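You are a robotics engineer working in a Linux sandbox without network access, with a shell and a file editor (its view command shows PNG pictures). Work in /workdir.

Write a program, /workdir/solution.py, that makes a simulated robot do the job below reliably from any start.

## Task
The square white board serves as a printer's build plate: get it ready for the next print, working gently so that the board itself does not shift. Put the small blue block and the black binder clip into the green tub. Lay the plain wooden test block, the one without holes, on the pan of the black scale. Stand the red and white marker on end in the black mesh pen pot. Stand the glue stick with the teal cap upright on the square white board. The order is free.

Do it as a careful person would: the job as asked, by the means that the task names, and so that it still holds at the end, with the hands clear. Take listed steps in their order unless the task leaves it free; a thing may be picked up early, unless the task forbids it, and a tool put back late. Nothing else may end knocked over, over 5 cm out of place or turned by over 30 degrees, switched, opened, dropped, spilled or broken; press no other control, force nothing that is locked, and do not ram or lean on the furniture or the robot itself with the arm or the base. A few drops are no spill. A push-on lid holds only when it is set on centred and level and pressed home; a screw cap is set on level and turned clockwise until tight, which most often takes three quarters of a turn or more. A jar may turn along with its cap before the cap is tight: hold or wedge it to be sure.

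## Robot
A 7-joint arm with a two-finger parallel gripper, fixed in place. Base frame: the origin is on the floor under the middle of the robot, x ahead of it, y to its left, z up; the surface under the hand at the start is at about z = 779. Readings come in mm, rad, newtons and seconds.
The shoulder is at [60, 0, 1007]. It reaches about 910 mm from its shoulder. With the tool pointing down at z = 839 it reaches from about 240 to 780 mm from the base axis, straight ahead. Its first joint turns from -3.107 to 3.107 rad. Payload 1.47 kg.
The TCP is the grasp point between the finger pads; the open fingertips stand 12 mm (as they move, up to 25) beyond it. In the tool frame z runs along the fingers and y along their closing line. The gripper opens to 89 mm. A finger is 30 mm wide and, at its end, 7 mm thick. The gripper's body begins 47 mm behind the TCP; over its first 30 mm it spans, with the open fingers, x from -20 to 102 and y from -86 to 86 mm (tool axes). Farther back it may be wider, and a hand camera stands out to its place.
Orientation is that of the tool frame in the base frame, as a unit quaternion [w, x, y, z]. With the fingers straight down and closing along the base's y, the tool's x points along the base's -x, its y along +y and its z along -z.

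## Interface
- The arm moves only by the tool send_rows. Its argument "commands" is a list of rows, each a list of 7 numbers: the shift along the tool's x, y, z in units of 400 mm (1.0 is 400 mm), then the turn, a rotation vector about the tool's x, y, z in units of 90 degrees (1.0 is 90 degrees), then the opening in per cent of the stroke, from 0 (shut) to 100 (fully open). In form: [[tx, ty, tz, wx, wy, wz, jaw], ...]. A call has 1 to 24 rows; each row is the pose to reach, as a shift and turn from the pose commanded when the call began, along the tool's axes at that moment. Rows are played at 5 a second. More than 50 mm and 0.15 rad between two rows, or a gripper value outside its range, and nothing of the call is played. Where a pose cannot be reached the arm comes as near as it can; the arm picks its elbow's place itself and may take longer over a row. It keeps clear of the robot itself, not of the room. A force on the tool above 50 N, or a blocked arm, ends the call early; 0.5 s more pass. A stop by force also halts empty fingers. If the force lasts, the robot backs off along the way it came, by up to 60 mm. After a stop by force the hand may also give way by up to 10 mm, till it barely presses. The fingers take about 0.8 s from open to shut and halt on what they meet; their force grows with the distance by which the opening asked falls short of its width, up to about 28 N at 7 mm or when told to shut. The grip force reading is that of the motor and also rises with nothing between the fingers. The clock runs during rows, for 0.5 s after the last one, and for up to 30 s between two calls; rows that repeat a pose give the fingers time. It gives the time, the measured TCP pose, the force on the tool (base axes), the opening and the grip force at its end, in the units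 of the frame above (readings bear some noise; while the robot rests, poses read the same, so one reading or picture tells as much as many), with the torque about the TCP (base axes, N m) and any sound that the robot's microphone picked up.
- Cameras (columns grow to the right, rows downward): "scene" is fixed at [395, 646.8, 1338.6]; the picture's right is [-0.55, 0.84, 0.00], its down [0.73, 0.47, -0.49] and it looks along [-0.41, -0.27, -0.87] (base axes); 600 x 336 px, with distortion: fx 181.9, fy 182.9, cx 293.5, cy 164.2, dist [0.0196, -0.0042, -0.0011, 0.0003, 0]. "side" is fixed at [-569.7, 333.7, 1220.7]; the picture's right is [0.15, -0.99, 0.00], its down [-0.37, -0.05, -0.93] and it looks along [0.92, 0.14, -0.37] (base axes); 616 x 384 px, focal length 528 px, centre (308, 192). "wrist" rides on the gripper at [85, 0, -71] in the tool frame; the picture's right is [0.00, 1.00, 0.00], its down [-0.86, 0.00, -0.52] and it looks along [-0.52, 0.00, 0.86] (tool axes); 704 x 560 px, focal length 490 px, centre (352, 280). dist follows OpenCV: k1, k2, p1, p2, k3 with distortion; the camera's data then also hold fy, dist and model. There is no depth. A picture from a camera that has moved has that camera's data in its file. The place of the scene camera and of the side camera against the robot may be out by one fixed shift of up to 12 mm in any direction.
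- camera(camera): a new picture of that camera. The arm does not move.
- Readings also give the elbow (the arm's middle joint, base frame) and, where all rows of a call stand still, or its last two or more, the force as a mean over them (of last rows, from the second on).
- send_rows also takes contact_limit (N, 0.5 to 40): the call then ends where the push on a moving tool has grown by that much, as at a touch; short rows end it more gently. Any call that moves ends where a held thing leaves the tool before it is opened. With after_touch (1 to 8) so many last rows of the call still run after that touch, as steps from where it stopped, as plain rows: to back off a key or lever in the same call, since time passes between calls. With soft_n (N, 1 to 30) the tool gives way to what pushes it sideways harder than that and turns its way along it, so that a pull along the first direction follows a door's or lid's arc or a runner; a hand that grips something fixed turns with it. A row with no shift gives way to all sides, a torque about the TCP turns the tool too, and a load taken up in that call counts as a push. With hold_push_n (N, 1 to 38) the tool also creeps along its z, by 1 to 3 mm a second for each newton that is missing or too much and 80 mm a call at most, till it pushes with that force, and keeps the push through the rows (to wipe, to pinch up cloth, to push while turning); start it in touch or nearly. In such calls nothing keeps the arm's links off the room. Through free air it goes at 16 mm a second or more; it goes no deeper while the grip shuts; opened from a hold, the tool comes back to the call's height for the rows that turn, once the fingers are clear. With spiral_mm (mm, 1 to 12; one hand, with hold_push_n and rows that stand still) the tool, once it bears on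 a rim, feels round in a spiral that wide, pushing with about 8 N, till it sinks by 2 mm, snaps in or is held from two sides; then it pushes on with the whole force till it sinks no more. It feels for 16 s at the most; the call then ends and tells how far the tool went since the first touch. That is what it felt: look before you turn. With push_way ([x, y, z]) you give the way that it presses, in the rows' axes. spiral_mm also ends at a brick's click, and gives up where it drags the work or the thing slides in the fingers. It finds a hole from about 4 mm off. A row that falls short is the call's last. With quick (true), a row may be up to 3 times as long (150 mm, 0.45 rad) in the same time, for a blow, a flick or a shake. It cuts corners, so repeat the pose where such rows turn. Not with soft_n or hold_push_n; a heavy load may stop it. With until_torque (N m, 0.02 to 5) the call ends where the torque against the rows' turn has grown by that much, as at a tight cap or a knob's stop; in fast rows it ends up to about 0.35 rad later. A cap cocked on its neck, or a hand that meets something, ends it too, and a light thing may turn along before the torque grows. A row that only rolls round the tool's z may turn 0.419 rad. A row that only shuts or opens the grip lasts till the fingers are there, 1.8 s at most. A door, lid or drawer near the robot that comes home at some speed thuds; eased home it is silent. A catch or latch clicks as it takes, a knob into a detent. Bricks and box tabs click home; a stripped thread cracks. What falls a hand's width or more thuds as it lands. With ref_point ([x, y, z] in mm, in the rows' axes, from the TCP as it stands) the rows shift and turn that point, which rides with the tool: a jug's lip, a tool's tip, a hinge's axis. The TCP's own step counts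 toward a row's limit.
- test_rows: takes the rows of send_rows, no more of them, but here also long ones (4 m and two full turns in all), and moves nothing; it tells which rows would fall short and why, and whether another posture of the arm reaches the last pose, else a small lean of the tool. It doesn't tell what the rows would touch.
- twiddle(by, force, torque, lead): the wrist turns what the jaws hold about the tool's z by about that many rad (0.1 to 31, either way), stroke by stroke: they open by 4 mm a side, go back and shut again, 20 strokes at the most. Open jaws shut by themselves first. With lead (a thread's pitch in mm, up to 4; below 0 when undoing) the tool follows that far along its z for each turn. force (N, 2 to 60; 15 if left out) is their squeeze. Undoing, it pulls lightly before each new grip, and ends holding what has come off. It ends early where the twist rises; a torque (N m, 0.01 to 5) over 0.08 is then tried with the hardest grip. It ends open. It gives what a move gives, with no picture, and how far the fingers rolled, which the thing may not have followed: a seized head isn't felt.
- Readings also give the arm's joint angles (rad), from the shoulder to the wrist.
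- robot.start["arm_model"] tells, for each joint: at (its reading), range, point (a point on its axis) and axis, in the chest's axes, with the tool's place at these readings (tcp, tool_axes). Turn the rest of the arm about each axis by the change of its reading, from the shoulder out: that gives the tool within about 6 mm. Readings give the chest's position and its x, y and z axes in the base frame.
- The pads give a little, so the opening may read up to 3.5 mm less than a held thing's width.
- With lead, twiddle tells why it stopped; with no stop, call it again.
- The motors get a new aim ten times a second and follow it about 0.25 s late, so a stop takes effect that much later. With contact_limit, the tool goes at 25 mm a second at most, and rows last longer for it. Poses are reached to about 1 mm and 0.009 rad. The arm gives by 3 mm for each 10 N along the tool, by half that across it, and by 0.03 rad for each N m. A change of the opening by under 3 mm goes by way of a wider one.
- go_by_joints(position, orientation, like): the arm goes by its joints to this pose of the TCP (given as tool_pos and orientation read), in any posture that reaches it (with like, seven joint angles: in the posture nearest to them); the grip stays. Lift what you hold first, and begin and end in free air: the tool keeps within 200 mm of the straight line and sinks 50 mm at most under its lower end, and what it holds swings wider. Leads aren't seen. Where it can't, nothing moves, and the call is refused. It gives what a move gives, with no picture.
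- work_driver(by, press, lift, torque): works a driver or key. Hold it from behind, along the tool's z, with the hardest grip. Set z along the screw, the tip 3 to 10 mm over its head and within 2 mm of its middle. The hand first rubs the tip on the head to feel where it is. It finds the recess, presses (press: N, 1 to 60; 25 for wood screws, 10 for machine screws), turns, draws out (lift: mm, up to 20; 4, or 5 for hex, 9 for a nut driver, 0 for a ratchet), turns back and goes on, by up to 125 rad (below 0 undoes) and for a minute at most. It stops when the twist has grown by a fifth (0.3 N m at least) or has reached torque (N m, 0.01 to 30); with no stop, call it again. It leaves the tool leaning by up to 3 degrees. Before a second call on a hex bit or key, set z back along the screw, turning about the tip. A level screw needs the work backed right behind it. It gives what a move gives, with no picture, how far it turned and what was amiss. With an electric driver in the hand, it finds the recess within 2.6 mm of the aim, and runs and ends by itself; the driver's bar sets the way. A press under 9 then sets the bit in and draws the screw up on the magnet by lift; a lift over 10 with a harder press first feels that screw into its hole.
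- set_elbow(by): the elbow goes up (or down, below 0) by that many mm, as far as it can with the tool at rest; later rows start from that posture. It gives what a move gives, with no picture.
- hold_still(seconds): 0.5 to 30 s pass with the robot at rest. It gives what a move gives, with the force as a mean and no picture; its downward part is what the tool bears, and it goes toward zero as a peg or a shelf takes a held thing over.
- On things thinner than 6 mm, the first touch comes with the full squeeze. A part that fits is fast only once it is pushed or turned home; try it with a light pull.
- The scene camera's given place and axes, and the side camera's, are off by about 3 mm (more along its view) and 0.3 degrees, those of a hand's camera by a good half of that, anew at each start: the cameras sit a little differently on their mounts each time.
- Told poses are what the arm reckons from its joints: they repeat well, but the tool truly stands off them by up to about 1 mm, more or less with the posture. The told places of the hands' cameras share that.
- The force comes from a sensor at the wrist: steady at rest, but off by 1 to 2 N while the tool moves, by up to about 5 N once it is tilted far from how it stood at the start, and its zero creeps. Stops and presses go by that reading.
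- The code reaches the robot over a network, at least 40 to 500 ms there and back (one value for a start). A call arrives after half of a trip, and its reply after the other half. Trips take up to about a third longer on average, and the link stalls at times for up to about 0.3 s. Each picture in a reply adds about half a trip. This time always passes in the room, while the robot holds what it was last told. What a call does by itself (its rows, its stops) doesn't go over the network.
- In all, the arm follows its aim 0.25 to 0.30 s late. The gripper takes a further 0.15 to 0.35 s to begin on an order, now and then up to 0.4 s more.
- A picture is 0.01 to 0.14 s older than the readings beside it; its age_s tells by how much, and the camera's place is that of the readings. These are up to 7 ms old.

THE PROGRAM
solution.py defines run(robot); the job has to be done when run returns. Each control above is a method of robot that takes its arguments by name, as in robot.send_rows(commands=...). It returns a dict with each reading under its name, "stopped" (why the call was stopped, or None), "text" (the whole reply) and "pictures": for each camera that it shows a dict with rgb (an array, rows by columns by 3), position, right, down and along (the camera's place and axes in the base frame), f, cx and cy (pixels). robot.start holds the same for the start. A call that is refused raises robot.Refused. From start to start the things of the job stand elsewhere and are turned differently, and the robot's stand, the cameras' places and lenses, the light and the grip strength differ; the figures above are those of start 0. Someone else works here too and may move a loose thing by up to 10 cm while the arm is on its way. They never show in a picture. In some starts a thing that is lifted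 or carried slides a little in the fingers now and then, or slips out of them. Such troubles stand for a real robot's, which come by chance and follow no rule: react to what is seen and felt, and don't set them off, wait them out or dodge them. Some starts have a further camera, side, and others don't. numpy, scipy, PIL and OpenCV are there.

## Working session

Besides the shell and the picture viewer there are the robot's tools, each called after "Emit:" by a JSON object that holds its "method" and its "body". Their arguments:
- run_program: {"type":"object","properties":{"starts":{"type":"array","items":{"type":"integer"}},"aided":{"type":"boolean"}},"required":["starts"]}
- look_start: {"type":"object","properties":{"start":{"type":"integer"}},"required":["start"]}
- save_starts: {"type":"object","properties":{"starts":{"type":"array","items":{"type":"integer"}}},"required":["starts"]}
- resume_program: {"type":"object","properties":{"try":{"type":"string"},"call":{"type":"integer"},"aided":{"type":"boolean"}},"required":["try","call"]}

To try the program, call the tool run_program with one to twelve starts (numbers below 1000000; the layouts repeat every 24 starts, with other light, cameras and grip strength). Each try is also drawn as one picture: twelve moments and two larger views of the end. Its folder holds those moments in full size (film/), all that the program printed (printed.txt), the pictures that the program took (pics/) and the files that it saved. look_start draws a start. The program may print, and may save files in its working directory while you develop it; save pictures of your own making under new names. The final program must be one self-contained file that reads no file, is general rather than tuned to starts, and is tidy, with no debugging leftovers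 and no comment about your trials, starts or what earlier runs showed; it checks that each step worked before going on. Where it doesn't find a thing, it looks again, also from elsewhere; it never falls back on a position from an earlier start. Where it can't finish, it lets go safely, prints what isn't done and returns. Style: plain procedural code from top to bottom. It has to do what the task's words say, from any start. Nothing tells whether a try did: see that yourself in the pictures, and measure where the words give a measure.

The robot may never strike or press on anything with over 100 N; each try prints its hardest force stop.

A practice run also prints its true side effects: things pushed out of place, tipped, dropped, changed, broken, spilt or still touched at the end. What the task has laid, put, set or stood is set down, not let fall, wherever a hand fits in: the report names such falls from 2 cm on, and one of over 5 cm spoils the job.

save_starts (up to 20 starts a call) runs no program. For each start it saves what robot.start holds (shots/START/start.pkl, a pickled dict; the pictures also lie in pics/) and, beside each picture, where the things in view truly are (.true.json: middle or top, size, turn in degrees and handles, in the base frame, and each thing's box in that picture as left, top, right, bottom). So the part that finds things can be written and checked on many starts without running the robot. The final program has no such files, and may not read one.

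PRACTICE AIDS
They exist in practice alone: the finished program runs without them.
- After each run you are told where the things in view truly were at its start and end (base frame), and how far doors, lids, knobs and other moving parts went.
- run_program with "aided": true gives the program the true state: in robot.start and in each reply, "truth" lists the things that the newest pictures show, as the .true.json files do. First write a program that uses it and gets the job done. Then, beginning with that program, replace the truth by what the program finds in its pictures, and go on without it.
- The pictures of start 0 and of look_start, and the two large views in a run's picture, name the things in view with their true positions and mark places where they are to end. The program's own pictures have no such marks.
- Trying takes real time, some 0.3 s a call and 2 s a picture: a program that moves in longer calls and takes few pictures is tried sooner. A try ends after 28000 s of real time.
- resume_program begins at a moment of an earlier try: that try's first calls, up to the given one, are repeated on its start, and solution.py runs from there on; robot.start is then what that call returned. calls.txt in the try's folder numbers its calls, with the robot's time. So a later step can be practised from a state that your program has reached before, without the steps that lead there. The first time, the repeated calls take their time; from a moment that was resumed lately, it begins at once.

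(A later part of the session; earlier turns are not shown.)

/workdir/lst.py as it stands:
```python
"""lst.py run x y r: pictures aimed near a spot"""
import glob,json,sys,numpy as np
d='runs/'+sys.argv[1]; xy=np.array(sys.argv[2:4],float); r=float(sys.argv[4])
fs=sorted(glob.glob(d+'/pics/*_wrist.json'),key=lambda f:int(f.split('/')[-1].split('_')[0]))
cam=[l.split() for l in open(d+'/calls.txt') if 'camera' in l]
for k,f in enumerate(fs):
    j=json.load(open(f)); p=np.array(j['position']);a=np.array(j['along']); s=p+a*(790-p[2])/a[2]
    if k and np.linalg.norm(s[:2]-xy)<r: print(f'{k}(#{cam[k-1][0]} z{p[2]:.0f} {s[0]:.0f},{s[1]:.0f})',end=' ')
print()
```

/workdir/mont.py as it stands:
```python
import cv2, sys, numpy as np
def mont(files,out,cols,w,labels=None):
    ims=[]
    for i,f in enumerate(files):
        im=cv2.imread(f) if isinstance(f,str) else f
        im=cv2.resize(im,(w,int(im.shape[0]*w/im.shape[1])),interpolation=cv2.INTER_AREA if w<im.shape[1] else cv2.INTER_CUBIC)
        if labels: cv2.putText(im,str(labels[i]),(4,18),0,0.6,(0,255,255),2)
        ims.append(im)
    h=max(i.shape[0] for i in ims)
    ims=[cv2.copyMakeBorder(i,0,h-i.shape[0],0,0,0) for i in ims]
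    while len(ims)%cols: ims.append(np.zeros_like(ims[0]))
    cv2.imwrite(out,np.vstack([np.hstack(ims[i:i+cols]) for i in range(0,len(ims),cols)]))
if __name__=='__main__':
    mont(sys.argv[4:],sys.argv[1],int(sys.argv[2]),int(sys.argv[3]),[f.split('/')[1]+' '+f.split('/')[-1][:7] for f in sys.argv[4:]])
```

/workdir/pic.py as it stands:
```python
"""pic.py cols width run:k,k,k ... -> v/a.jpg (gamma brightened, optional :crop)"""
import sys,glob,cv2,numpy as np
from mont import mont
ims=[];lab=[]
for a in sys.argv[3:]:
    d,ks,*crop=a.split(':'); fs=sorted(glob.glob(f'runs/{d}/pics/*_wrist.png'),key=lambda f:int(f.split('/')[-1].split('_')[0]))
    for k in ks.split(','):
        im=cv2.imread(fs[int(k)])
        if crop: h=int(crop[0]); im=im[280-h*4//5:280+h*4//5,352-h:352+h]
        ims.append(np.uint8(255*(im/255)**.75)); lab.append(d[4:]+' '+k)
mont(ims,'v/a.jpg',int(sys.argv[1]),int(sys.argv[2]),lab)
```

Emit:
{"method": "run_program", "body": {"starts": [237,238,239,240,241,242,243,244,245,246,247,248]}}

```text
start 237: the program ran to its end; ended at 436 s after 328 calls; force stops 0; side effects: none; picture: runs/036_start237/film.png
truly, at the start (base frame, mm): small block eraser middle [198.0, 537.0, 789.0], turned -45.0 degrees; small parts tub middle [-8.0, 600.0, 787.0], turned -104.0 degrees; binder clip middle [226.0, 609.0, 793.0], turned -139.0 degrees; wooden stop block middle [332.0, 629.0, 793.0], turned -45.0 degrees; kitchen scale pan top [182.0, 805.0, 778.0], turned -45.0 degrees; marker pen middle [313.0, 424.0, 794.0], turned -165.0 degrees; pen pot top [392.0, 305.0, 783.0], turned 145.0 degrees; glue stick middle [470.0, 223.0, 827.0], turned -155.0 degrees; square work board middle [327.0, 538.0, 782.0], turned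 -44.0 degrees; steel ruler middle [158.0, 412.0, 780.0], turned -45.0 degrees; sticky note middle [320.0, 529.0, 785.0], turned -39.0 degrees; pen pot middle [392.0, 305.0, 828.0], turned 145.0 degrees; kitchen scale tare button middle [148.0, 692.0, 779.0], slid to -0.0 (shut 0.0, open 2.0)
truly, at the end (base frame, mm): small block eraser middle [-2.0, 627.0, 768.0], turned 76.0 degrees; small parts tub middle [-8.0, 600.0, 787.0], turned -104.0 degrees; binder clip middle [-13.0, 594.0, 772.0], turned -104.0 degrees; wooden stop block middle [184.0, 805.0, 786.0], turned -76.0 degrees; kitchen scale pan top [182.0, 805.0, 778.0], turned -45.0 degrees; marker pen middle [383.0, 311.0, 850.0], turned -20.0 degrees; pen pot top [392.0, 305.0, 783.0], turned 145.0 degrees; glue stick middle [336.0, 586.0, 833.0], turned -118.0 degrees; square work board middle [327.0, 538.0, 782.0], turned -44.0 degrees; sticky note middle [320.0, 529.0, 785.0], turned -39.0 degrees; unsharpened pencil middle [543.0, 655.0, 820.0], turned -126.0 degrees; unsharpened pencil middle [521.0, 681.0, 820.0], turned -126.0 degrees; unsharpened pencil middle [497.0, 702.0, 820.0], turned -126.0 degrees; unsharpened pencil middle [474.0, 723.0, 820.0], turned -126.0 degrees; unsharpened pencil middle [449.0, 742.0, 820.0], turned -126.0 degrees; pen pot middle [392.0, 305.0, 828.0], turned 145.0 degrees
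truly, parts that move: kitchen scale tare button slides from 0 (shut) to 2 (open) mm: -0 at the start, -0 to -0 on the way, -0 at the end; bin handle turns from 0 (shut) to 150 (open) degrees: -0 at the start, -0 to -0 on the way, -0 at the end

start 238: the program ran to its end; ended at 429 s after 294 calls; force stops 0; side effects: none; picture: runs/036_start238/film.png
truly, at the start (base frame, mm): small block eraser middle [233.0, 573.0, 789.0], turned -45.0 degrees; small parts tub middle [62.0, 672.0, 787.0], turned -53.0 degrees; binder clip middle [475.0, 573.0, 793.0], turned -56.0 degrees; wooden stop block middle [367.0, 665.0, 793.0], turned -45.0 degrees; kitchen scale pan top [217.0, 840.0, 778.0], turned -45.0 degrees; marker pen middle [406.0, 474.0, 794.0], turned 73.0 degrees; pen pot top [479.0, 354.0, 783.0], turned -91.0 degrees; glue stick middle [720.0, 522.0, 827.0], turned 71.0 degrees; square work board middle [362.0, 573.0, 782.0], turned -44.0 degrees; steel ruler middle [194.0, 447.0, 780.0], turned -44.0 degrees; pen pot middle [479.0, 354.0, 828.0], turned -91.0 degrees; thick black cable middle [470.0, 144.0, 753.0]; sticky note middle [355.0, 564.0, 785.0], turned -39.0 degrees; thick cable connector middle [607.0, 291.0, 788.0], turned 72.0 degrees
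truly, at the end (base frame, mm): small block eraser middle [44.0, 694.0, 768.0], turned -53.0 degrees; small parts tub middle [62.0, 672.0, 787.0], turned -53.0 degrees; binder clip middle [66.0, 666.0, 772.0], turned -54.0 degrees; wooden stop block middle [219.0, 838.0, 786.0], turned -90.0 degrees; kitchen scale pan top [217.0, 840.0, 778.0], turned -45.0 degrees; marker pen middle [477.0, 346.0, 850.0], turned 77.0 degrees; pen pot top [479.0, 354.0, 783.0], turned -91.0 degrees; glue stick middle [416.0, 555.0, 833.0], turned 87.0 degrees; square work board middle [362.0, 573.0, 782.0], turned -44.0 degrees; pen pot middle [479.0, 354.0, 828.0], turned -91.0 degrees; sticky note middle [355.0, 564.0, 785.0], turned -39.0 degrees; unsharpened pencil middle [578.0, 690.0, 820.0], turned -126.0 degrees; unsharpened pencil middle [556.0, 717.0, 820.0], turned -126.0 degrees; unsharpened pencil middle [532.0, 737.0, 820.0], turned -126.0 degrees; thick cable connector middle [607.0, 291.0, 788.0], turned 72.0 degrees; unsharpened pencil middle [509.0, 759.0, 820.0], turned -126.0 degrees
truly, parts that move: sharpener rotor turns from 0 (shut) to 360 (open) degrees: -0 at the start, -0 to -0 on the way, -0 at the end; kitchen scale tare button slides from 0 (shut) to 2 (open) mm: -0 at the start, -0 to -0 on the way, -0 at the end

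start 239: the program ran to its end; ended at 529 s after 356 calls; force stops 0; side effects: none; picture: runs/036_start239/film.png
truly, at the start (base frame, mm): small block eraser middle [233.0, 573.0, 789.0], turned -45.0 degrees; small parts tub middle [69.0, 642.0, 787.0], turned 61.0 degrees; binder clip middle [467.0, 588.0, 793.0], turned -77.0 degrees; wooden stop block middle [368.0, 665.0, 793.0], turned -45.0 degrees; kitchen scale pan top [218.0, 840.0, 778.0], turned -45.0 degrees; marker pen middle [368.0, 473.0, 794.0], turned 53.0 degrees; pen pot top [385.0, 305.0, 783.0], turned -117.0 degrees; glue stick middle [658.0, 378.0, 827.0], turned -44.0 degrees; square work board middle [362.0, 573.0, 782.0], turned -44.0 degrees; steel ruler middle [194.0, 447.0, 780.0], turned -45.0 degrees; pen pot middle [385.0, 305.0, 828.0], turned -117.0 degrees; sticky note middle [355.0, 564.0, 785.0], turned -39.0 degrees
truly, at the end (base frame, mm): small block eraser middle [84.0, 667.0, 768.0], turned -119.0 degrees; small parts tub middle [69.0, 642.0, 787.0], turned 61.0 degrees; binder clip middle [63.0, 637.0, 772.0], turned -119.0 degrees; wooden stop block middle [219.0, 841.0, 786.0], turned -75.0 degrees; kitchen scale pan top [218.0, 840.0, 778.0], turned -45.0 degrees; marker pen middle [378.0, 308.0, 850.0], turned -14.0 degrees; pen pot top [385.0, 305.0, 783.0], turned -117.0 degrees; glue stick middle [417.0, 597.0, 833.0], turned -18.0 degrees; square work board middle [362.0, 573.0, 782.0], turned -44.0 degrees; unsharpened pencil middle [579.0, 690.0, 820.0], turned -126.0 degrees; sticky note middle [355.0, 564.0, 785.0], turned -39.0 degrees; unsharpened pencil middle [556.0, 717.0, 820.0], turned -126.0 degrees; unsharpened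 pencil middle [532.0, 737.0, 820.0], turned -126.0 degrees; unsharpened pencil middle [510.0, 759.0, 820.0], turned -126.0 degrees; pen pot middle [385.0, 305.0, 828.0], turned -117.0 degrees; unsharpened pencil middle [484.0, 778.0, 820.0], turned -126.0 degrees
truly, parts that move: kitchen scale tare button slides from 0 (shut) to 2 (open) mm: -0 at the start, -0 to -0 on the way, -0 at the end

start 240: the program ran to its end; ended at 584 s after 360 calls; force stops 0; side effects: none; picture: runs/036_start240/film.png
truly, at the start (base frame, mm): small block eraser middle [198.0, 537.0, 789.0], turned -45.0 degrees; small parts tub middle [15.0, 655.0, 787.0], turned -110.0 degrees; binder clip middle [341.0, 411.0, 793.0], turned -52.0 degrees; wooden stop block middle [332.0, 629.0, 793.0], turned -45.0 degrees; marker pen middle [401.0, 532.0, 794.0], turned 36.0 degrees; pen pot top [413.0, 306.0, 783.0], turned 168.0 degrees; glue stick middle [617.0, 485.0, 827.0], turned 158.0 degrees; square work board middle [327.0, 538.0, 782.0], turned -44.0 degrees; pen pot middle [413.0, 306.0, 828.0], turned 168.0 degrees; thick cable connector middle [571.0, 255.0, 788.0], turned 72.0 degrees; thick black cable middle [434.0, 108.0, 753.0]; sticky note middle [319.0, 529.0, 785.0], turned -39.0 degrees; thin lead connector middle [652.0, 199.0, 784.0], turned 75.0 degrees; steel ruler middle [158.0, 412.0, 780.0], turned -44.0 degrees; grey lead connector middle [751.0, 316.0, 786.0], turned -108.0 degrees
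truly, at the end (base frame, mm): small block eraser middle [26.0, 683.0, 768.0], turned -110.0 degrees; small parts tub middle [15.0, 655.0, 787.0], turned -110.0 degrees; binder clip middle [13.0, 648.0, 772.0], turned -110.0 degrees; wooden stop block middle [184.0, 806.0, 786.0], turned -74.0 degrees; kitchen scale pan top [182.0, 805.0, 778.0], turned -45.0 degrees; marker pen middle [404.0, 307.0, 850.0], turned -13.0 degrees; pen pot top [413.0, 306.0, 783.0], turned 168.0 degrees; glue stick middle [380.0, 565.0, 833.0], turned 178.0 degrees; square work board middle [327.0, 538.0, 782.0], turned -44.0 degrees; unsharpened pencil middle [543.0, 655.0, 820.0], turned -126.0 degrees; sticky note middle [319.0, 529.0, 785.0], turned -39.0 degrees; unsharpened pencil middle [521.0, 682.0, 820.0], turned -126.0 degrees; pen pot middle [413.0, 306.0, 828.0], turned 168.0 degrees; unsharpened pencil middle [496.0, 702.0, 820.0], turned -126.0 degrees; unsharpened pencil middle [474.0, 724.0, 820.0], turned -126.0 degrees; unsharpened pencil middle [449.0, 742.0, 820.0], turned -126.0 degrees
truly, parts that move: sharpener rotor turns from 0 (shut) to 360 (open) degrees: -0 at the start, -0 to -0 on the way, -0 at the end; kitchen scale tare button slides from 0 (shut) to 2 (open) mm: -0 at the start, -0 to -0 on the way, -0 at the end

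start 241: the program ran to its end; ended at 428 s after 300 calls; force stops 0; side effects: none; picture: runs/036_start241/film.png
truly, at the start (base frame, mm): small block eraser middle [481.0, 396.0, 789.0], turned -45.0 degrees; small parts tub middle [238.0, 476.0, 787.0], turned -114.0 degrees; binder clip middle [634.0, 236.0, 793.0], turned -30.0 degrees; wooden stop block middle [615.0, 488.0, 793.0], turned -45.0 degrees; kitchen scale pan top [465.0, 663.0, 778.0], turned -45.0 degrees; marker pen middle [694.0, 357.0, 794.0], turned -86.0 degrees; pen pot top [615.0, 24.0, 783.0], turned 124.0 degrees; glue stick middle [816.0, 160.0, 827.0], turned -135.0 degrees; square work board middle [610.0, 397.0, 782.0], turned -44.0 degrees; pen pot middle [615.0, 24.0, 828.0], turned 124.0 degrees; steel ruler middle [441.0, 270.0, 780.0], turned -44.0 degrees; thick black cable middle [717.0, -33.0, 753.0]
truly, at the end (base frame, mm): small block eraser middle [249.0, 501.0, 768.0], turned 66.0 degrees; small parts tub middle [238.0, 476.0, 787.0], turned -114.0 degrees; binder clip middle [235.0, 468.0, 772.0], turned 66.0 degrees; wooden stop block middle [466.0, 661.0, 786.0], turned 28.0 degrees; kitchen scale pan top [465.0, 663.0, 778.0], turned -45.0 degrees; marker pen middle [608.0, 28.0, 850.0], turned -41.0 degrees; pen pot top [615.0, 24.0, 783.0], turned 124.0 degrees; glue stick middle [665.0, 418.0, 833.0], turned -114.0 degrees; square work board middle [610.0, 397.0, 782.0], turned -44.0 degrees; sticky note middle [602.0, 388.0, 785.0], turned -39.0 degrees; unsharpened pencil middle [826.0, 513.0, 820.0], turned -126.0 degrees; unsharpened pencil middle [804.0, 540.0, 820.0], turned -126.0 degrees; unsharpened pencil middle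 [779.0, 561.0, 820.0], turned -126.0 degrees; unsharpened pencil middle [757.0, 582.0, 820.0], turned -126.0 degrees; unsharpened pencil middle [731.0, 601.0, 820.0], turned -126.0 degrees; narrow work board middle [795.0, 556.0, 782.0], turned -46.0 degrees
truly, parts that move: kitchen scale tare button slides from 0 (shut) to 2 (open) mm: -0 at the start, -0 to -0 on the way, -0 at the end

start 242: the program ran to its end; ended at 548 s after 415 calls; force stops 0; side effects: tray pencil was pushed out of place; tray pencil was pushed out of place; picture: runs/036_start242/film.png
truly, at the start (base frame, mm): small block eraser middle [520.0, 240.0, 789.0], turned -90.0 degrees; small parts tub middle [434.0, 468.0, 787.0], turned 112.0 degrees; binder clip middle [563.0, 88.0, 793.0], turned 83.0 degrees; wooden stop block middle [680.0, 210.0, 793.0], turned -90.0 degrees; kitchen scale pan top [698.0, 440.0, 778.0], turned -90.0 degrees; marker pen middle [634.0, 36.0, 794.0], turned -179.0 degrees; pen pot top [426.0, -105.0, 783.0], turned 83.0 degrees; glue stick middle [705.0, -47.0, 827.0], turned 39.0 degrees; square work board middle [612.0, 149.0, 782.0], turned -89.0 degrees; pen pot middle [426.0, -105.0, 828.0], turned 83.0 degrees; thick cable connector middle [584.0, -224.0, 788.0], turned 27.0 degrees; thick black cable middle [383.0, -231.0, 753.0]; thin lead connector middle [601.0, -321.0, 784.0], turned 30.0 degrees; steel ruler middle [403.0, 179.0, 780.0], turned -90.0 degrees; sticky note middle [600.0, 148.0, 785.0], turned -84.0 degrees; thin black lead middle [373.0, -353.0, 727.0]
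truly, at the end (base frame, mm): small block eraser middle [424.0, 494.0, 768.0], turned -68.0 degrees; small parts tub middle [434.0, 468.0, 787.0], turned 112.0 degrees; binder clip middle [435.0, 461.0, 772.0], turned -68.0 degrees; wooden stop block middle [699.0, 440.0, 786.0], turned -105.0 degrees; kitchen scale pan top [698.0, 440.0, 778.0], turned -90.0 degrees; marker pen middle [424.0, -109.0, 850.0], turned 77.0 degrees; pen pot top [426.0, -105.0, 783.0], turned 83.0 degrees; glue stick middle [607.0, 86.0, 833.0], turned 8.0 degrees; square work board middle [612.0, 149.0, 782.0], turned -89.0 degrees; pen pot middle [426.0, -105.0, 828.0], turned 83.0 degrees; sticky note middle [600.0, 148.0, 785.0], turned -84.0 degrees; thick cable connector middle [584.0, -224.0, 788.0], turned 27.0 degrees; unsharpened pencil middle [848.0, 79.0, 820.0], turned -171.0 degrees; unsharpened pencil middle [851.0, 113.0, 820.0], turned -171.0 degrees; unsharpened pencil middle [848.0, 145.0, 820.0], turned -171.0 degrees; steel ruler middle [403.0, 179.0, 780.0], turned -90.0 degrees
truly, parts that move: kitchen scale tare button slides from 0 (shut) to 2 (open) mm: -0 at the start, -0 to -0 on the way, -0 at the end; bin handle turns from 0 (shut) to 150 (open) degrees: -0 at the start, -0 to -0 on the way, -0 at the end

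start 243: the program ran to its end; ended at 550 s after 400 calls; force stops 0; side effects: none; picture: runs/036_start243/film.png
truly, at the start (base frame, mm): small block eraser middle [198.0, 537.0, 789.0], turned -45.0 degrees; small parts tub middle [-15.0, 603.0, 787.0], turned -178.0 degrees; binder clip middle [423.0, 544.0, 793.0], turned 68.0 degrees; wooden stop block middle [332.0, 629.0, 793.0], turned -45.0 degrees; kitchen scale pan top [182.0, 805.0, 778.0], turned -45.0 degrees; marker pen middle [336.0, 406.0, 794.0], turned -140.0 degrees; pen pot top [506.0, 395.0, 783.0], turned 125.0 degrees; glue stick middle [517.0, 282.0, 827.0], turned 135.0 degrees; square work board middle [327.0, 538.0, 782.0], turned -44.0 degrees; steel ruler middle [158.0, 412.0, 780.0], turned -44.0 degrees; kitchen scale tare button middle [148.0, 692.0, 779.0], slid to -0.0 (shut 0.0, open 2.0); small barrel plug middle [-122.0, 708.0, 781.0], turned 39.0 degrees; electric pencil sharpener middle [-154.0, 752.0, 840.0], turned -51.0 degrees; sticky note middle [319.0, 529.0, 785.0], turned -39.0 degrees; kitchen scale middle [169.0, 792.0, 769.0], turned -45.0 degrees
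truly, at the end (base frame, mm): small block eraser middle [-43.0, 602.0, 768.0], turned 3.0 degrees; small parts tub middle [-15.0, 603.0, 787.0], turned -178.0 degrees; binder clip middle [-8.0, 603.0, 772.0], turned 3.0 degrees; wooden stop block middle [183.0, 805.0, 786.0], turned 60.0 degrees; kitchen scale pan top [182.0, 805.0, 778.0], turned -45.0 degrees; marker pen middle [493.0, 396.0, 850.0], turned 10.0 degrees; pen pot top [506.0, 395.0, 783.0], turned 125.0 degrees; glue stick middle [377.0, 524.0, 833.0], turned 162.0 degrees; square work board middle [327.0, 538.0, 782.0], turned -44.0 degrees; pen pot middle [506.0, 395.0, 828.0], turned 125.0 degrees; sticky note middle [319.0, 529.0, 785.0], turned -39.0 degrees; unsharpened pencil middle [543.0, 655.0, 820.0], turned -126.0 degrees; unsharpened pencil middle [521.0, 682.0, 820.0], turned -126.0 degrees; unsharpened pencil middle [496.0, 702.0, 820.0], turned -126.0 degrees; unsharpened pencil middle [474.0, 724.0, 820.0], turned -126.0 degrees; thick cable connector middle [571.0, 255.0, 788.0], turned 72.0 degrees
truly, parts that move: kitchen scale tare button slides from 0 (shut) to 2 (open) mm: -0 at the start, -0 to -0 on the way, -0 at the end

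start 244: the program ran to its end; ended at 504 s after 311 calls; force stops 0; side effects: none; picture: runs/036_start244/film.png
truly, at the start (base frame, mm): small block eraser middle [233.0, 573.0, 789.0], turned -45.0 degrees; small parts tub middle [41.0, 610.0, 787.0], turned 56.0 degrees; binder clip middle [462.0, 533.0, 793.0], turned -109.0 degrees; wooden stop block middle [367.0, 665.0, 793.0], turned -45.0 degrees; kitchen scale pan top [217.0, 840.0, 778.0], turned -45.0 degrees; marker pen middle [390.0, 434.0, 794.0], turned -98.0 degrees; pen pot top [503.0, 317.0, 783.0], turned 15.0 degrees; glue stick middle [590.0, 501.0, 827.0], turned 68.0 degrees; square work board middle [362.0, 573.0, 782.0], turned -44.0 degrees; steel ruler middle [194.0, 447.0, 780.0], turned -44.0 degrees; sticky note middle [355.0, 564.0, 785.0], turned -39.0 degrees; pen pot middle [503.0, 317.0, 828.0], turned 15.0 degrees
truly, at the end (base frame, mm): small block eraser middle [58.0, 635.0, 768.0], turned -124.0 degrees; small parts tub middle [41.0, 610.0, 787.0], turned 56.0 degrees; binder clip middle [34.0, 606.0, 772.0], turned -125.0 degrees; wooden stop block middle [220.0, 840.0, 786.0], turned -105.0 degrees; kitchen scale pan top [217.0, 840.0, 778.0], turned -45.0 degrees; marker pen middle [500.0, 312.0, 850.0], turned 69.0 degrees; pen pot top [503.0, 317.0, 783.0], turned 15.0 degrees; glue stick middle [412.0, 597.0, 833.0], turned 85.0 degrees; square work board middle [362.0, 573.0, 782.0], turned -44.0 degrees; sticky note middle [355.0, 564.0, 785.0], turned -39.0 degrees; unsharpened pencil middle [578.0, 690.0, 820.0], turned -126.0 degrees; unsharpened pencil middle [556.0, 717.0, 820.0], turned -126.0 degrees; unsharpened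 pencil middle [532.0, 737.0, 820.0], turned -126.0 degrees; pen pot middle [503.0, 317.0, 828.0], turned 15.0 degrees; unsharpened pencil middle [509.0, 759.0, 820.0], turned -126.0 degrees; unsharpened pencil middle [484.0, 778.0, 820.0], turned -126.0 degrees
truly, parts that move: kitchen scale tare button slides from 0 (shut) to 2 (open) mm: -0 at the start, -0 to -0 on the way, -0 at the end

start 245: the program ran to its end; ended at 390 s after 307 calls; force stops 0; side effects: none; picture: runs/036_start245/film.png
truly, at the start (base frame, mm): small block eraser middle [269.0, 537.0, 789.0], turned -45.0 degrees; small parts tub middle [89.0, 662.0, 787.0], turned -88.0 degrees; binder clip middle [322.0, 490.0, 793.0], turned 57.0 degrees; wooden stop block middle [403.0, 629.0, 793.0], turned -45.0 degrees; kitchen scale pan top [253.0, 805.0, 778.0], turned -45.0 degrees; marker pen middle [452.0, 484.0, 794.0], turned 84.0 degrees; pen pot top [441.0, 218.0, 783.0], turned 8.0 degrees; glue stick middle [729.0, 385.0, 827.0], turned 82.0 degrees; square work board middle [398.0, 538.0, 782.0], turned -44.0 degrees; pen pot middle [441.0, 218.0, 828.0], turned 8.0 degrees; sticky note middle [390.0, 529.0, 785.0], turned -39.0 degrees; steel ruler middle [229.0, 412.0, 780.0], turned -45.0 degrees; thick cable connector middle [642.0, 255.0, 788.0], turned 72.0 degrees; thick black cable middle [505.0, 108.0, 753.0]; unsharpened pencil middle [614.0, 655.0, 820.0], turned -126.0 degrees
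truly, at the end (base frame, mm): small block eraser middle [89.0, 690.0, 768.0], turned -88.0 degrees; small parts tub middle [89.0, 662.0, 787.0], turned -88.0 degrees; binder clip middle [90.0, 655.0, 772.0], turned 92.0 degrees; wooden stop block middle [255.0, 806.0, 786.0], turned -90.0 degrees; kitchen scale pan top [253.0, 805.0, 778.0], turned -45.0 degrees; marker pen middle [436.0, 226.0, 850.0], turned -49.0 degrees; pen pot top [441.0, 218.0, 783.0], turned 8.0 degrees; glue stick middle [397.0, 594.0, 833.0], turned 111.0 degrees; square work board middle [398.0, 538.0, 782.0], turned -44.0 degrees; sticky note middle [390.0, 529.0, 785.0], turned -39.0 degrees; unsharpened pencil middle [614.0, 655.0, 820.0], turned -126.0 degrees; unsharpened pencil middle [592.0, 681.0, 820.0], turned -126.0 degrees; unsharpened pencil middle [567.0, 702.0, 820.0], turned -126.0 degrees; unsharpened pencil middle [545.0, 723.0, 820.0], turned -126.0 degrees; unsharpened pencil middle [520.0, 742.0, 820.0], turned -126.0 degrees; sharpened pencil middle [494.0, 760.0, 820.0], turned -126.0 degrees
truly, parts that move: sharpener rotor turns from 0 (shut) to 360 (open) degrees: -0 at the start, -0 to -0 on the way, -0 at the end; kitchen scale tare button slides from 0 (shut) to 2 (open) mm: -0 at the start, -0 to -0 on the way, -0 at the end

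start 246: the program ran to its end; ended at 411 s after 321 calls; force stops 0; side effects: none; picture: runs/036_start246/film.png
truly, at the start (base frame, mm): small block eraser middle [410.0, 467.0, 789.0], turned -45.0 degrees; small parts tub middle [150.0, 531.0, 787.0], turned -106.0 degrees; binder clip middle [423.0, 539.0, 793.0], turned 139.0 degrees; wooden stop block middle [544.0, 559.0, 793.0], turned -45.0 degrees; kitchen scale pan top [394.0, 734.0, 778.0], turned -45.0 degrees; marker pen middle [614.0, 429.0, 794.0], turned -124.0 degrees; pen pot top [601.0, 163.0, 783.0], turned 133.0 degrees; glue stick middle [645.0, 262.0, 827.0], turned -65.0 degrees; square work board middle [539.0, 467.0, 782.0], turned -44.0 degrees; steel ruler middle [370.0, 341.0, 780.0], turned -44.0 degrees; sticky note middle [532.0, 458.0, 785.0], turned -39.0 degrees; pen pot middle [601.0, 163.0, 828.0], turned 133.0 degrees
truly, at the end (base frame, mm): small block eraser middle [159.0, 557.0, 768.0], turned 74.0 degrees; small parts tub middle [150.0, 531.0, 787.0], turned -106.0 degrees; binder clip middle [151.0, 523.0, 772.0], turned 74.0 degrees; wooden stop block middle [394.0, 733.0, 786.0], turned -87.0 degrees; kitchen scale pan top [394.0, 734.0, 778.0], turned -45.0 degrees; marker pen middle [595.0, 170.0, 850.0], turned -57.0 degrees; pen pot top [601.0, 163.0, 783.0], turned 133.0 degrees; glue stick middle [508.0, 512.0, 833.0], turned -42.0 degrees; square work board middle [539.0, 467.0, 782.0], turned -44.0 degrees; sticky note middle [532.0, 458.0, 785.0], turned -39.0 degrees; unsharpened pencil middle [755.0, 584.0, 820.0], turned -126.0 degrees; unsharpened pencil middle [709.0, 631.0, 820.0], turned -126.0 degrees; unsharpened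 pencil middle [733.0, 611.0, 820.0], turned -126.0 degrees; unsharpened pencil middle [686.0, 653.0, 820.0], turned -126.0 degrees; steel ruler middle [370.0, 341.0, 780.0], turned -44.0 degrees; unsharpened pencil middle [661.0, 672.0, 820.0], turned -126.0 degrees
truly, parts that move: kitchen scale tare button slides from 0 (shut) to 2 (open) mm: -0 at the start, -0 to -0 on the way, -0 at the end; bin handle turns from 0 (shut) to 150 (open) degrees: -0 at the start, -0 to -0 on the way, -0 at the end

start 247: the program ran to its end; ended at 446 s after 332 calls; force stops 0; side effects: none; picture: runs/036_start247/film.png
truly, at the start (base frame, mm): small block eraser middle [198.0, 537.0, 789.0], turned -45.0 degrees; small parts tub middle [-9.0, 631.0, 787.0], turned -92.0 degrees; binder clip middle [363.0, 376.0, 793.0], turned 140.0 degrees; wooden stop block middle [332.0, 629.0, 793.0], turned -45.0 degrees; kitchen scale pan top [182.0, 805.0, 778.0], turned -45.0 degrees; marker pen middle [432.0, 506.0, 794.0], turned 101.0 degrees; pen pot top [420.0, 252.0, 783.0], turned 161.0 degrees; glue stick middle [317.0, 209.0, 827.0], turned -58.0 degrees; square work board middle [327.0, 538.0, 782.0], turned -44.0 degrees; pen pot middle [420.0, 252.0, 828.0], turned 161.0 degrees; steel ruler middle [158.0, 412.0, 780.0], turned -44.0 degrees; sticky note middle [319.0, 529.0, 785.0], turned -39.0 degrees; thick black cable middle [434.0, 108.0, 753.0]; thick cable connector middle [571.0, 255.0, 788.0], turned 72.0 degrees; thin lead connector middle [652.0, 199.0, 784.0], turned 75.0 degrees
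truly, at the end (base frame, mm): small block eraser middle [-8.0, 660.0, 768.0], turned 89.0 degrees; small parts tub middle [-9.0, 631.0, 787.0], turned -92.0 degrees; binder clip middle [-7.0, 624.0, 772.0], turned 87.0 degrees; wooden stop block middle [183.0, 805.0, 786.0], turned -75.0 degrees; kitchen scale pan top [182.0, 805.0, 778.0], turned -45.0 degrees; marker pen middle [413.0, 260.0, 850.0], turned -33.0 degrees; pen pot top [420.0, 252.0, 783.0], turned 161.0 degrees; glue stick middle [380.0, 564.0, 833.0], turned -104.0 degrees; square work board middle [327.0, 538.0, 782.0], turned -44.0 degrees; unsharpened pencil middle [543.0, 655.0, 820.0], turned -126.0 degrees; sticky note middle [319.0, 529.0, 785.0], turned -39.0 degrees; unsharpened pencil middle [521.0, 682.0, 820.0], turned -126.0 degrees; unsharpened pencil middle [496.0, 702.0, 820.0], turned -126.0 degrees; unsharpened pencil middle [474.0, 724.0, 820.0], turned -126.0 degrees; unsharpened pencil middle [449.0, 742.0, 820.0], turned -126.0 degrees; pen pot middle [420.0, 252.0, 828.0], turned 161.0 degrees
truly, parts that move: kitchen scale tare button slides from 0 (shut) to 2 (open) mm: -0 at the start, -0 to -0 on the way, -0 at the end

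start 248: the program ran to its end; ended at 519 s after 400 calls; force stops 0; side effects: none; picture: runs/036_start248/film.png
truly, at the start (base frame, mm): small block eraser middle [198.0, 537.0, 789.0], turned -45.0 degrees; small parts tub middle [14.0, 669.0, 787.0], turned -47.0 degrees; binder clip middle [272.0, 497.0, 793.0], turned -138.0 degrees; wooden stop block middle [332.0, 629.0, 793.0], turned -45.0 degrees; kitchen scale pan top [182.0, 805.0, 778.0], turned -45.0 degrees; marker pen middle [413.0, 492.0, 794.0], turned 32.0 degrees; pen pot top [306.0, 257.0, 783.0], turned -60.0 degrees; glue stick middle [588.0, 532.0, 827.0], turned -121.0 degrees; square work board middle [327.0, 538.0, 782.0], turned -44.0 degrees; pen pot middle [306.0, 257.0, 828.0], turned -60.0 degrees; thick black cable middle [434.0, 108.0, 753.0]; thick cable connector middle [571.0, 255.0, 788.0], turned 72.0 degrees; thin lead connector middle [652.0, 199.0, 784.0], turned 75.0 degrees; thin black lead middle [513.0, 14.0, 727.0]; plastic film roll middle [708.0, 0.0, 790.0]; grey lead connector middle [751.0, 316.0, 786.0], turned -108.0 degrees
truly, at the end (base frame, mm): small block eraser middle [-6.0, 690.0, 768.0], turned -47.0 degrees; small parts tub middle [14.0, 669.0, 787.0], turned -47.0 degrees; binder clip middle [15.0, 661.0, 772.0], turned -47.0 degrees; wooden stop block middle [183.0, 806.0, 786.0], turned -75.0 degrees; kitchen scale pan top [182.0, 805.0, 778.0], turned -45.0 degrees; marker pen middle [308.0, 249.0, 850.0], turned 115.0 degrees; pen pot top [306.0, 257.0, 783.0], turned -60.0 degrees; glue stick middle [381.0, 522.0, 833.0], turned -98.0 degrees; square work board middle [327.0, 538.0, 782.0], turned -44.0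 degrees; sticky note middle [319.0, 529.0, 785.0], turned -39.0 degrees; unsharpened pencil middle [543.0, 655.0, 820.0], turned -126.0 degrees; unsharpened pencil middle [521.0, 682.0, 820.0], turned -126.0 degrees; pen pot middle [306.0, 257.0, 828.0], turned -60.0 degrees; unsharpened pencil middle [496.0, 702.0, 820.0], turned -126.0 degrees; unsharpened pencil middle [474.0, 724.0, 820.0], turned -126.0 degrees; thick cable connector middle [571.0, 255.0, 788.0], turned 72.0 degrees
truly, parts that move: sharpener rotor turns from 0 (shut) to 360 (open) degrees: -0 at the start, -0 to -0 on the way, -0 at the end; kitchen scale tare button slides from 0 (shut) to 2 (open) mm: -0 at the start, -0 to -0 on the way, -0 at the end; bin handle turns from 0 (shut) to 150 (open) degrees: -0 at the start, -0 to -0 on the way, -0 at the end
```

View /workdir/runs/036_start242/film.png

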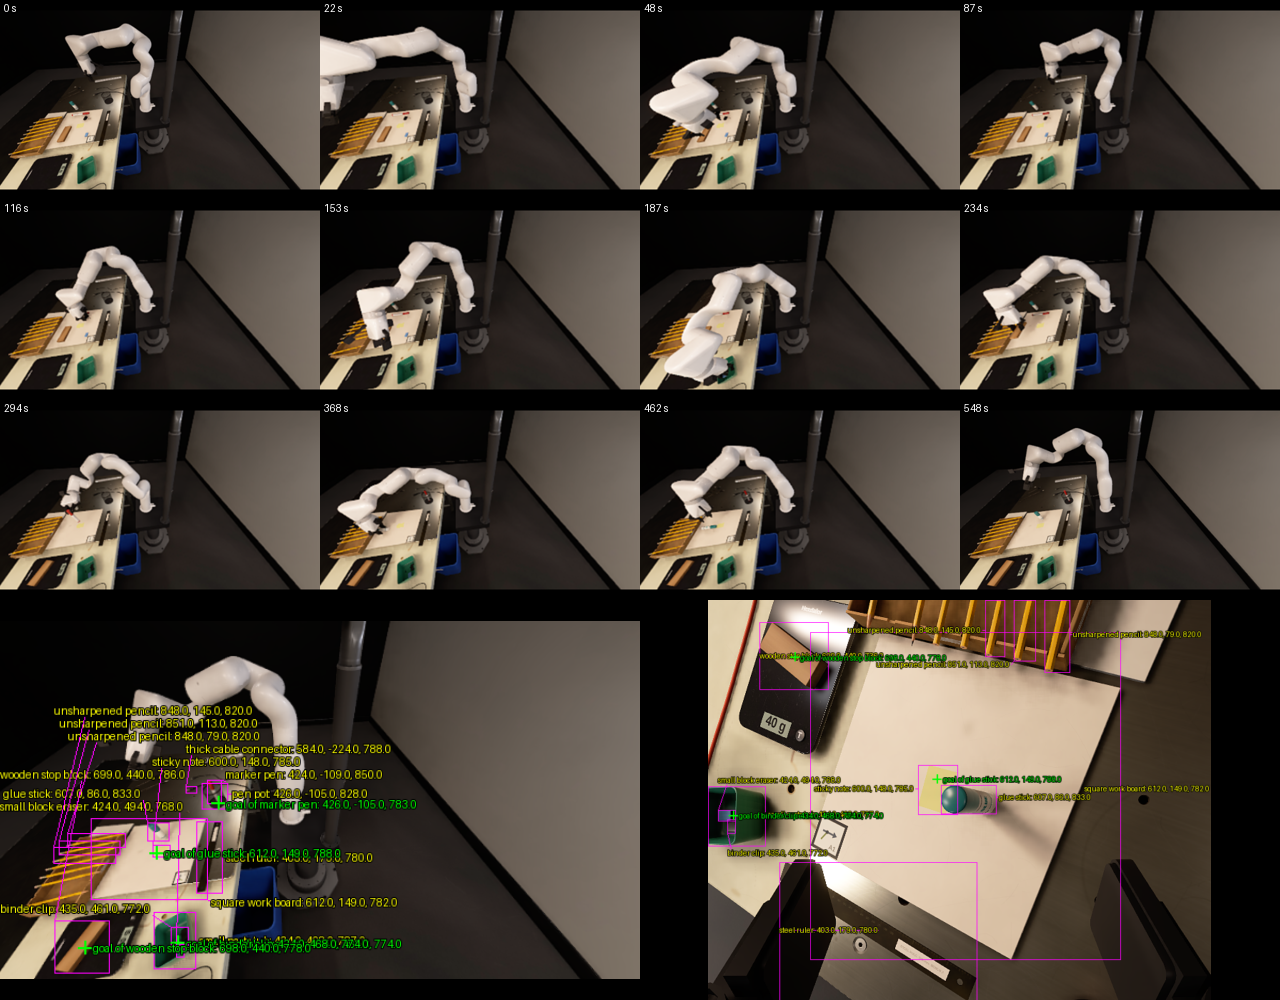

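```bash
cd /workdir && python lst.py 036_start242 700 300 170
```

```text
3(#15 z1289 606,352) 36(#146 z1167 673,433) 37(#149 z1170 682,426) 38(#152 z1169 668,440) 39(#155 z1095 681,210) 40(#158 z1093 681,212) 41(#161 z969 679,220) 42(#164 z907 681,235) 43(#174 z1170 678,439) 44(#177 z1170 687,432) 45(#180 z1168 675,445) 46(#183 z1090 700,439) 47(#186 z1089 699,439) 66(#257 z1155 650,192) 67(#260 z1157 642,213) 68(#263 z1156 654,165) 69(#266 z944 709,178) 70(#269 z883 745,179) 72(#276 z1097 744,179) 73(#279 z1096 743,183) 74(#282 z1096 743,175) 75(#296 z1097 623,223) 76(#299 z1098 622,228) 78(#305 z1097 623,230) 79(#308 z1099 623,229) 80(#311 z936 609,226) 81(#314 z876 653,236) 83(#330 z1156 663,167) 84(#333 z1157 650,192) 85(#338 z939 654,162) 86(#341 z875 609,163) 97(#385 z1169 680,440) 98(#388 z1169 687,432) 99(#391 z1169 675,447) 100(#394 z1087 697,440) 101(#397 z1087 700,440) 
```

```bash
cd /workdir && python pic.py 4 350 036_start242:60,61,62,63,64,65,66,67,69,70,71,72,74,75,80,81; sed -n 225,296p runs/036_start242/calls.txt | grep -v test_rows | tr '\n' ';'
```

```text
226 320.7 s send_rows;227 320.8 s camera;229 322.8 s send_rows;230 322.9 s camera;232 325.0 s send_rows;233 325.1 s camera;235 328.8 s send_rows;236 328.9 s camera;238 331.4 s send_rows;239 331.5 s camera;241 333.5 s send_rows;242 333.6 s camera;244 337.9 s send_rows;245 338.0 s camera;246 341.8 s send_rows;247 341.9 s camera;248 343.6 s send_rows;249 345.1 s send_rows;251 349.1 s send_rows;253 351.2 s send_rows;254 351.3 s camera;256 353.3 s send_rows;257 353.4 s camera;259 355.4 s send_rows;260 355.4 s camera;262 358.9 s send_rows;263 358.9 s camera;265 363.3 s send_rows;266 363.4 s camera;267 367.9 s send_rows;268 368.7 s send_rows;269 368.8 s camera;270 370.3 s send_rows;272 373.0 s send_rows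;273 373.1 s camera;275 375.1 s send_rows;276 375.1 s camera;278 377.3 s send_rows;279 377.4 s camera;281 380.9 s send_rows;282 380.9 s camera;284 385.4 s send_rows;285 389.8 s send_rows;286 390.6 s send_rows;287 392.2 s send_rows;288 393.7 s send_rows;290 396.1 s send_rows;291 400.0 s send_rows;292 401.4 s send_rows;293 402.9 s send_rows;295 405.0 s send_rows;296 405.1 s camera;
```

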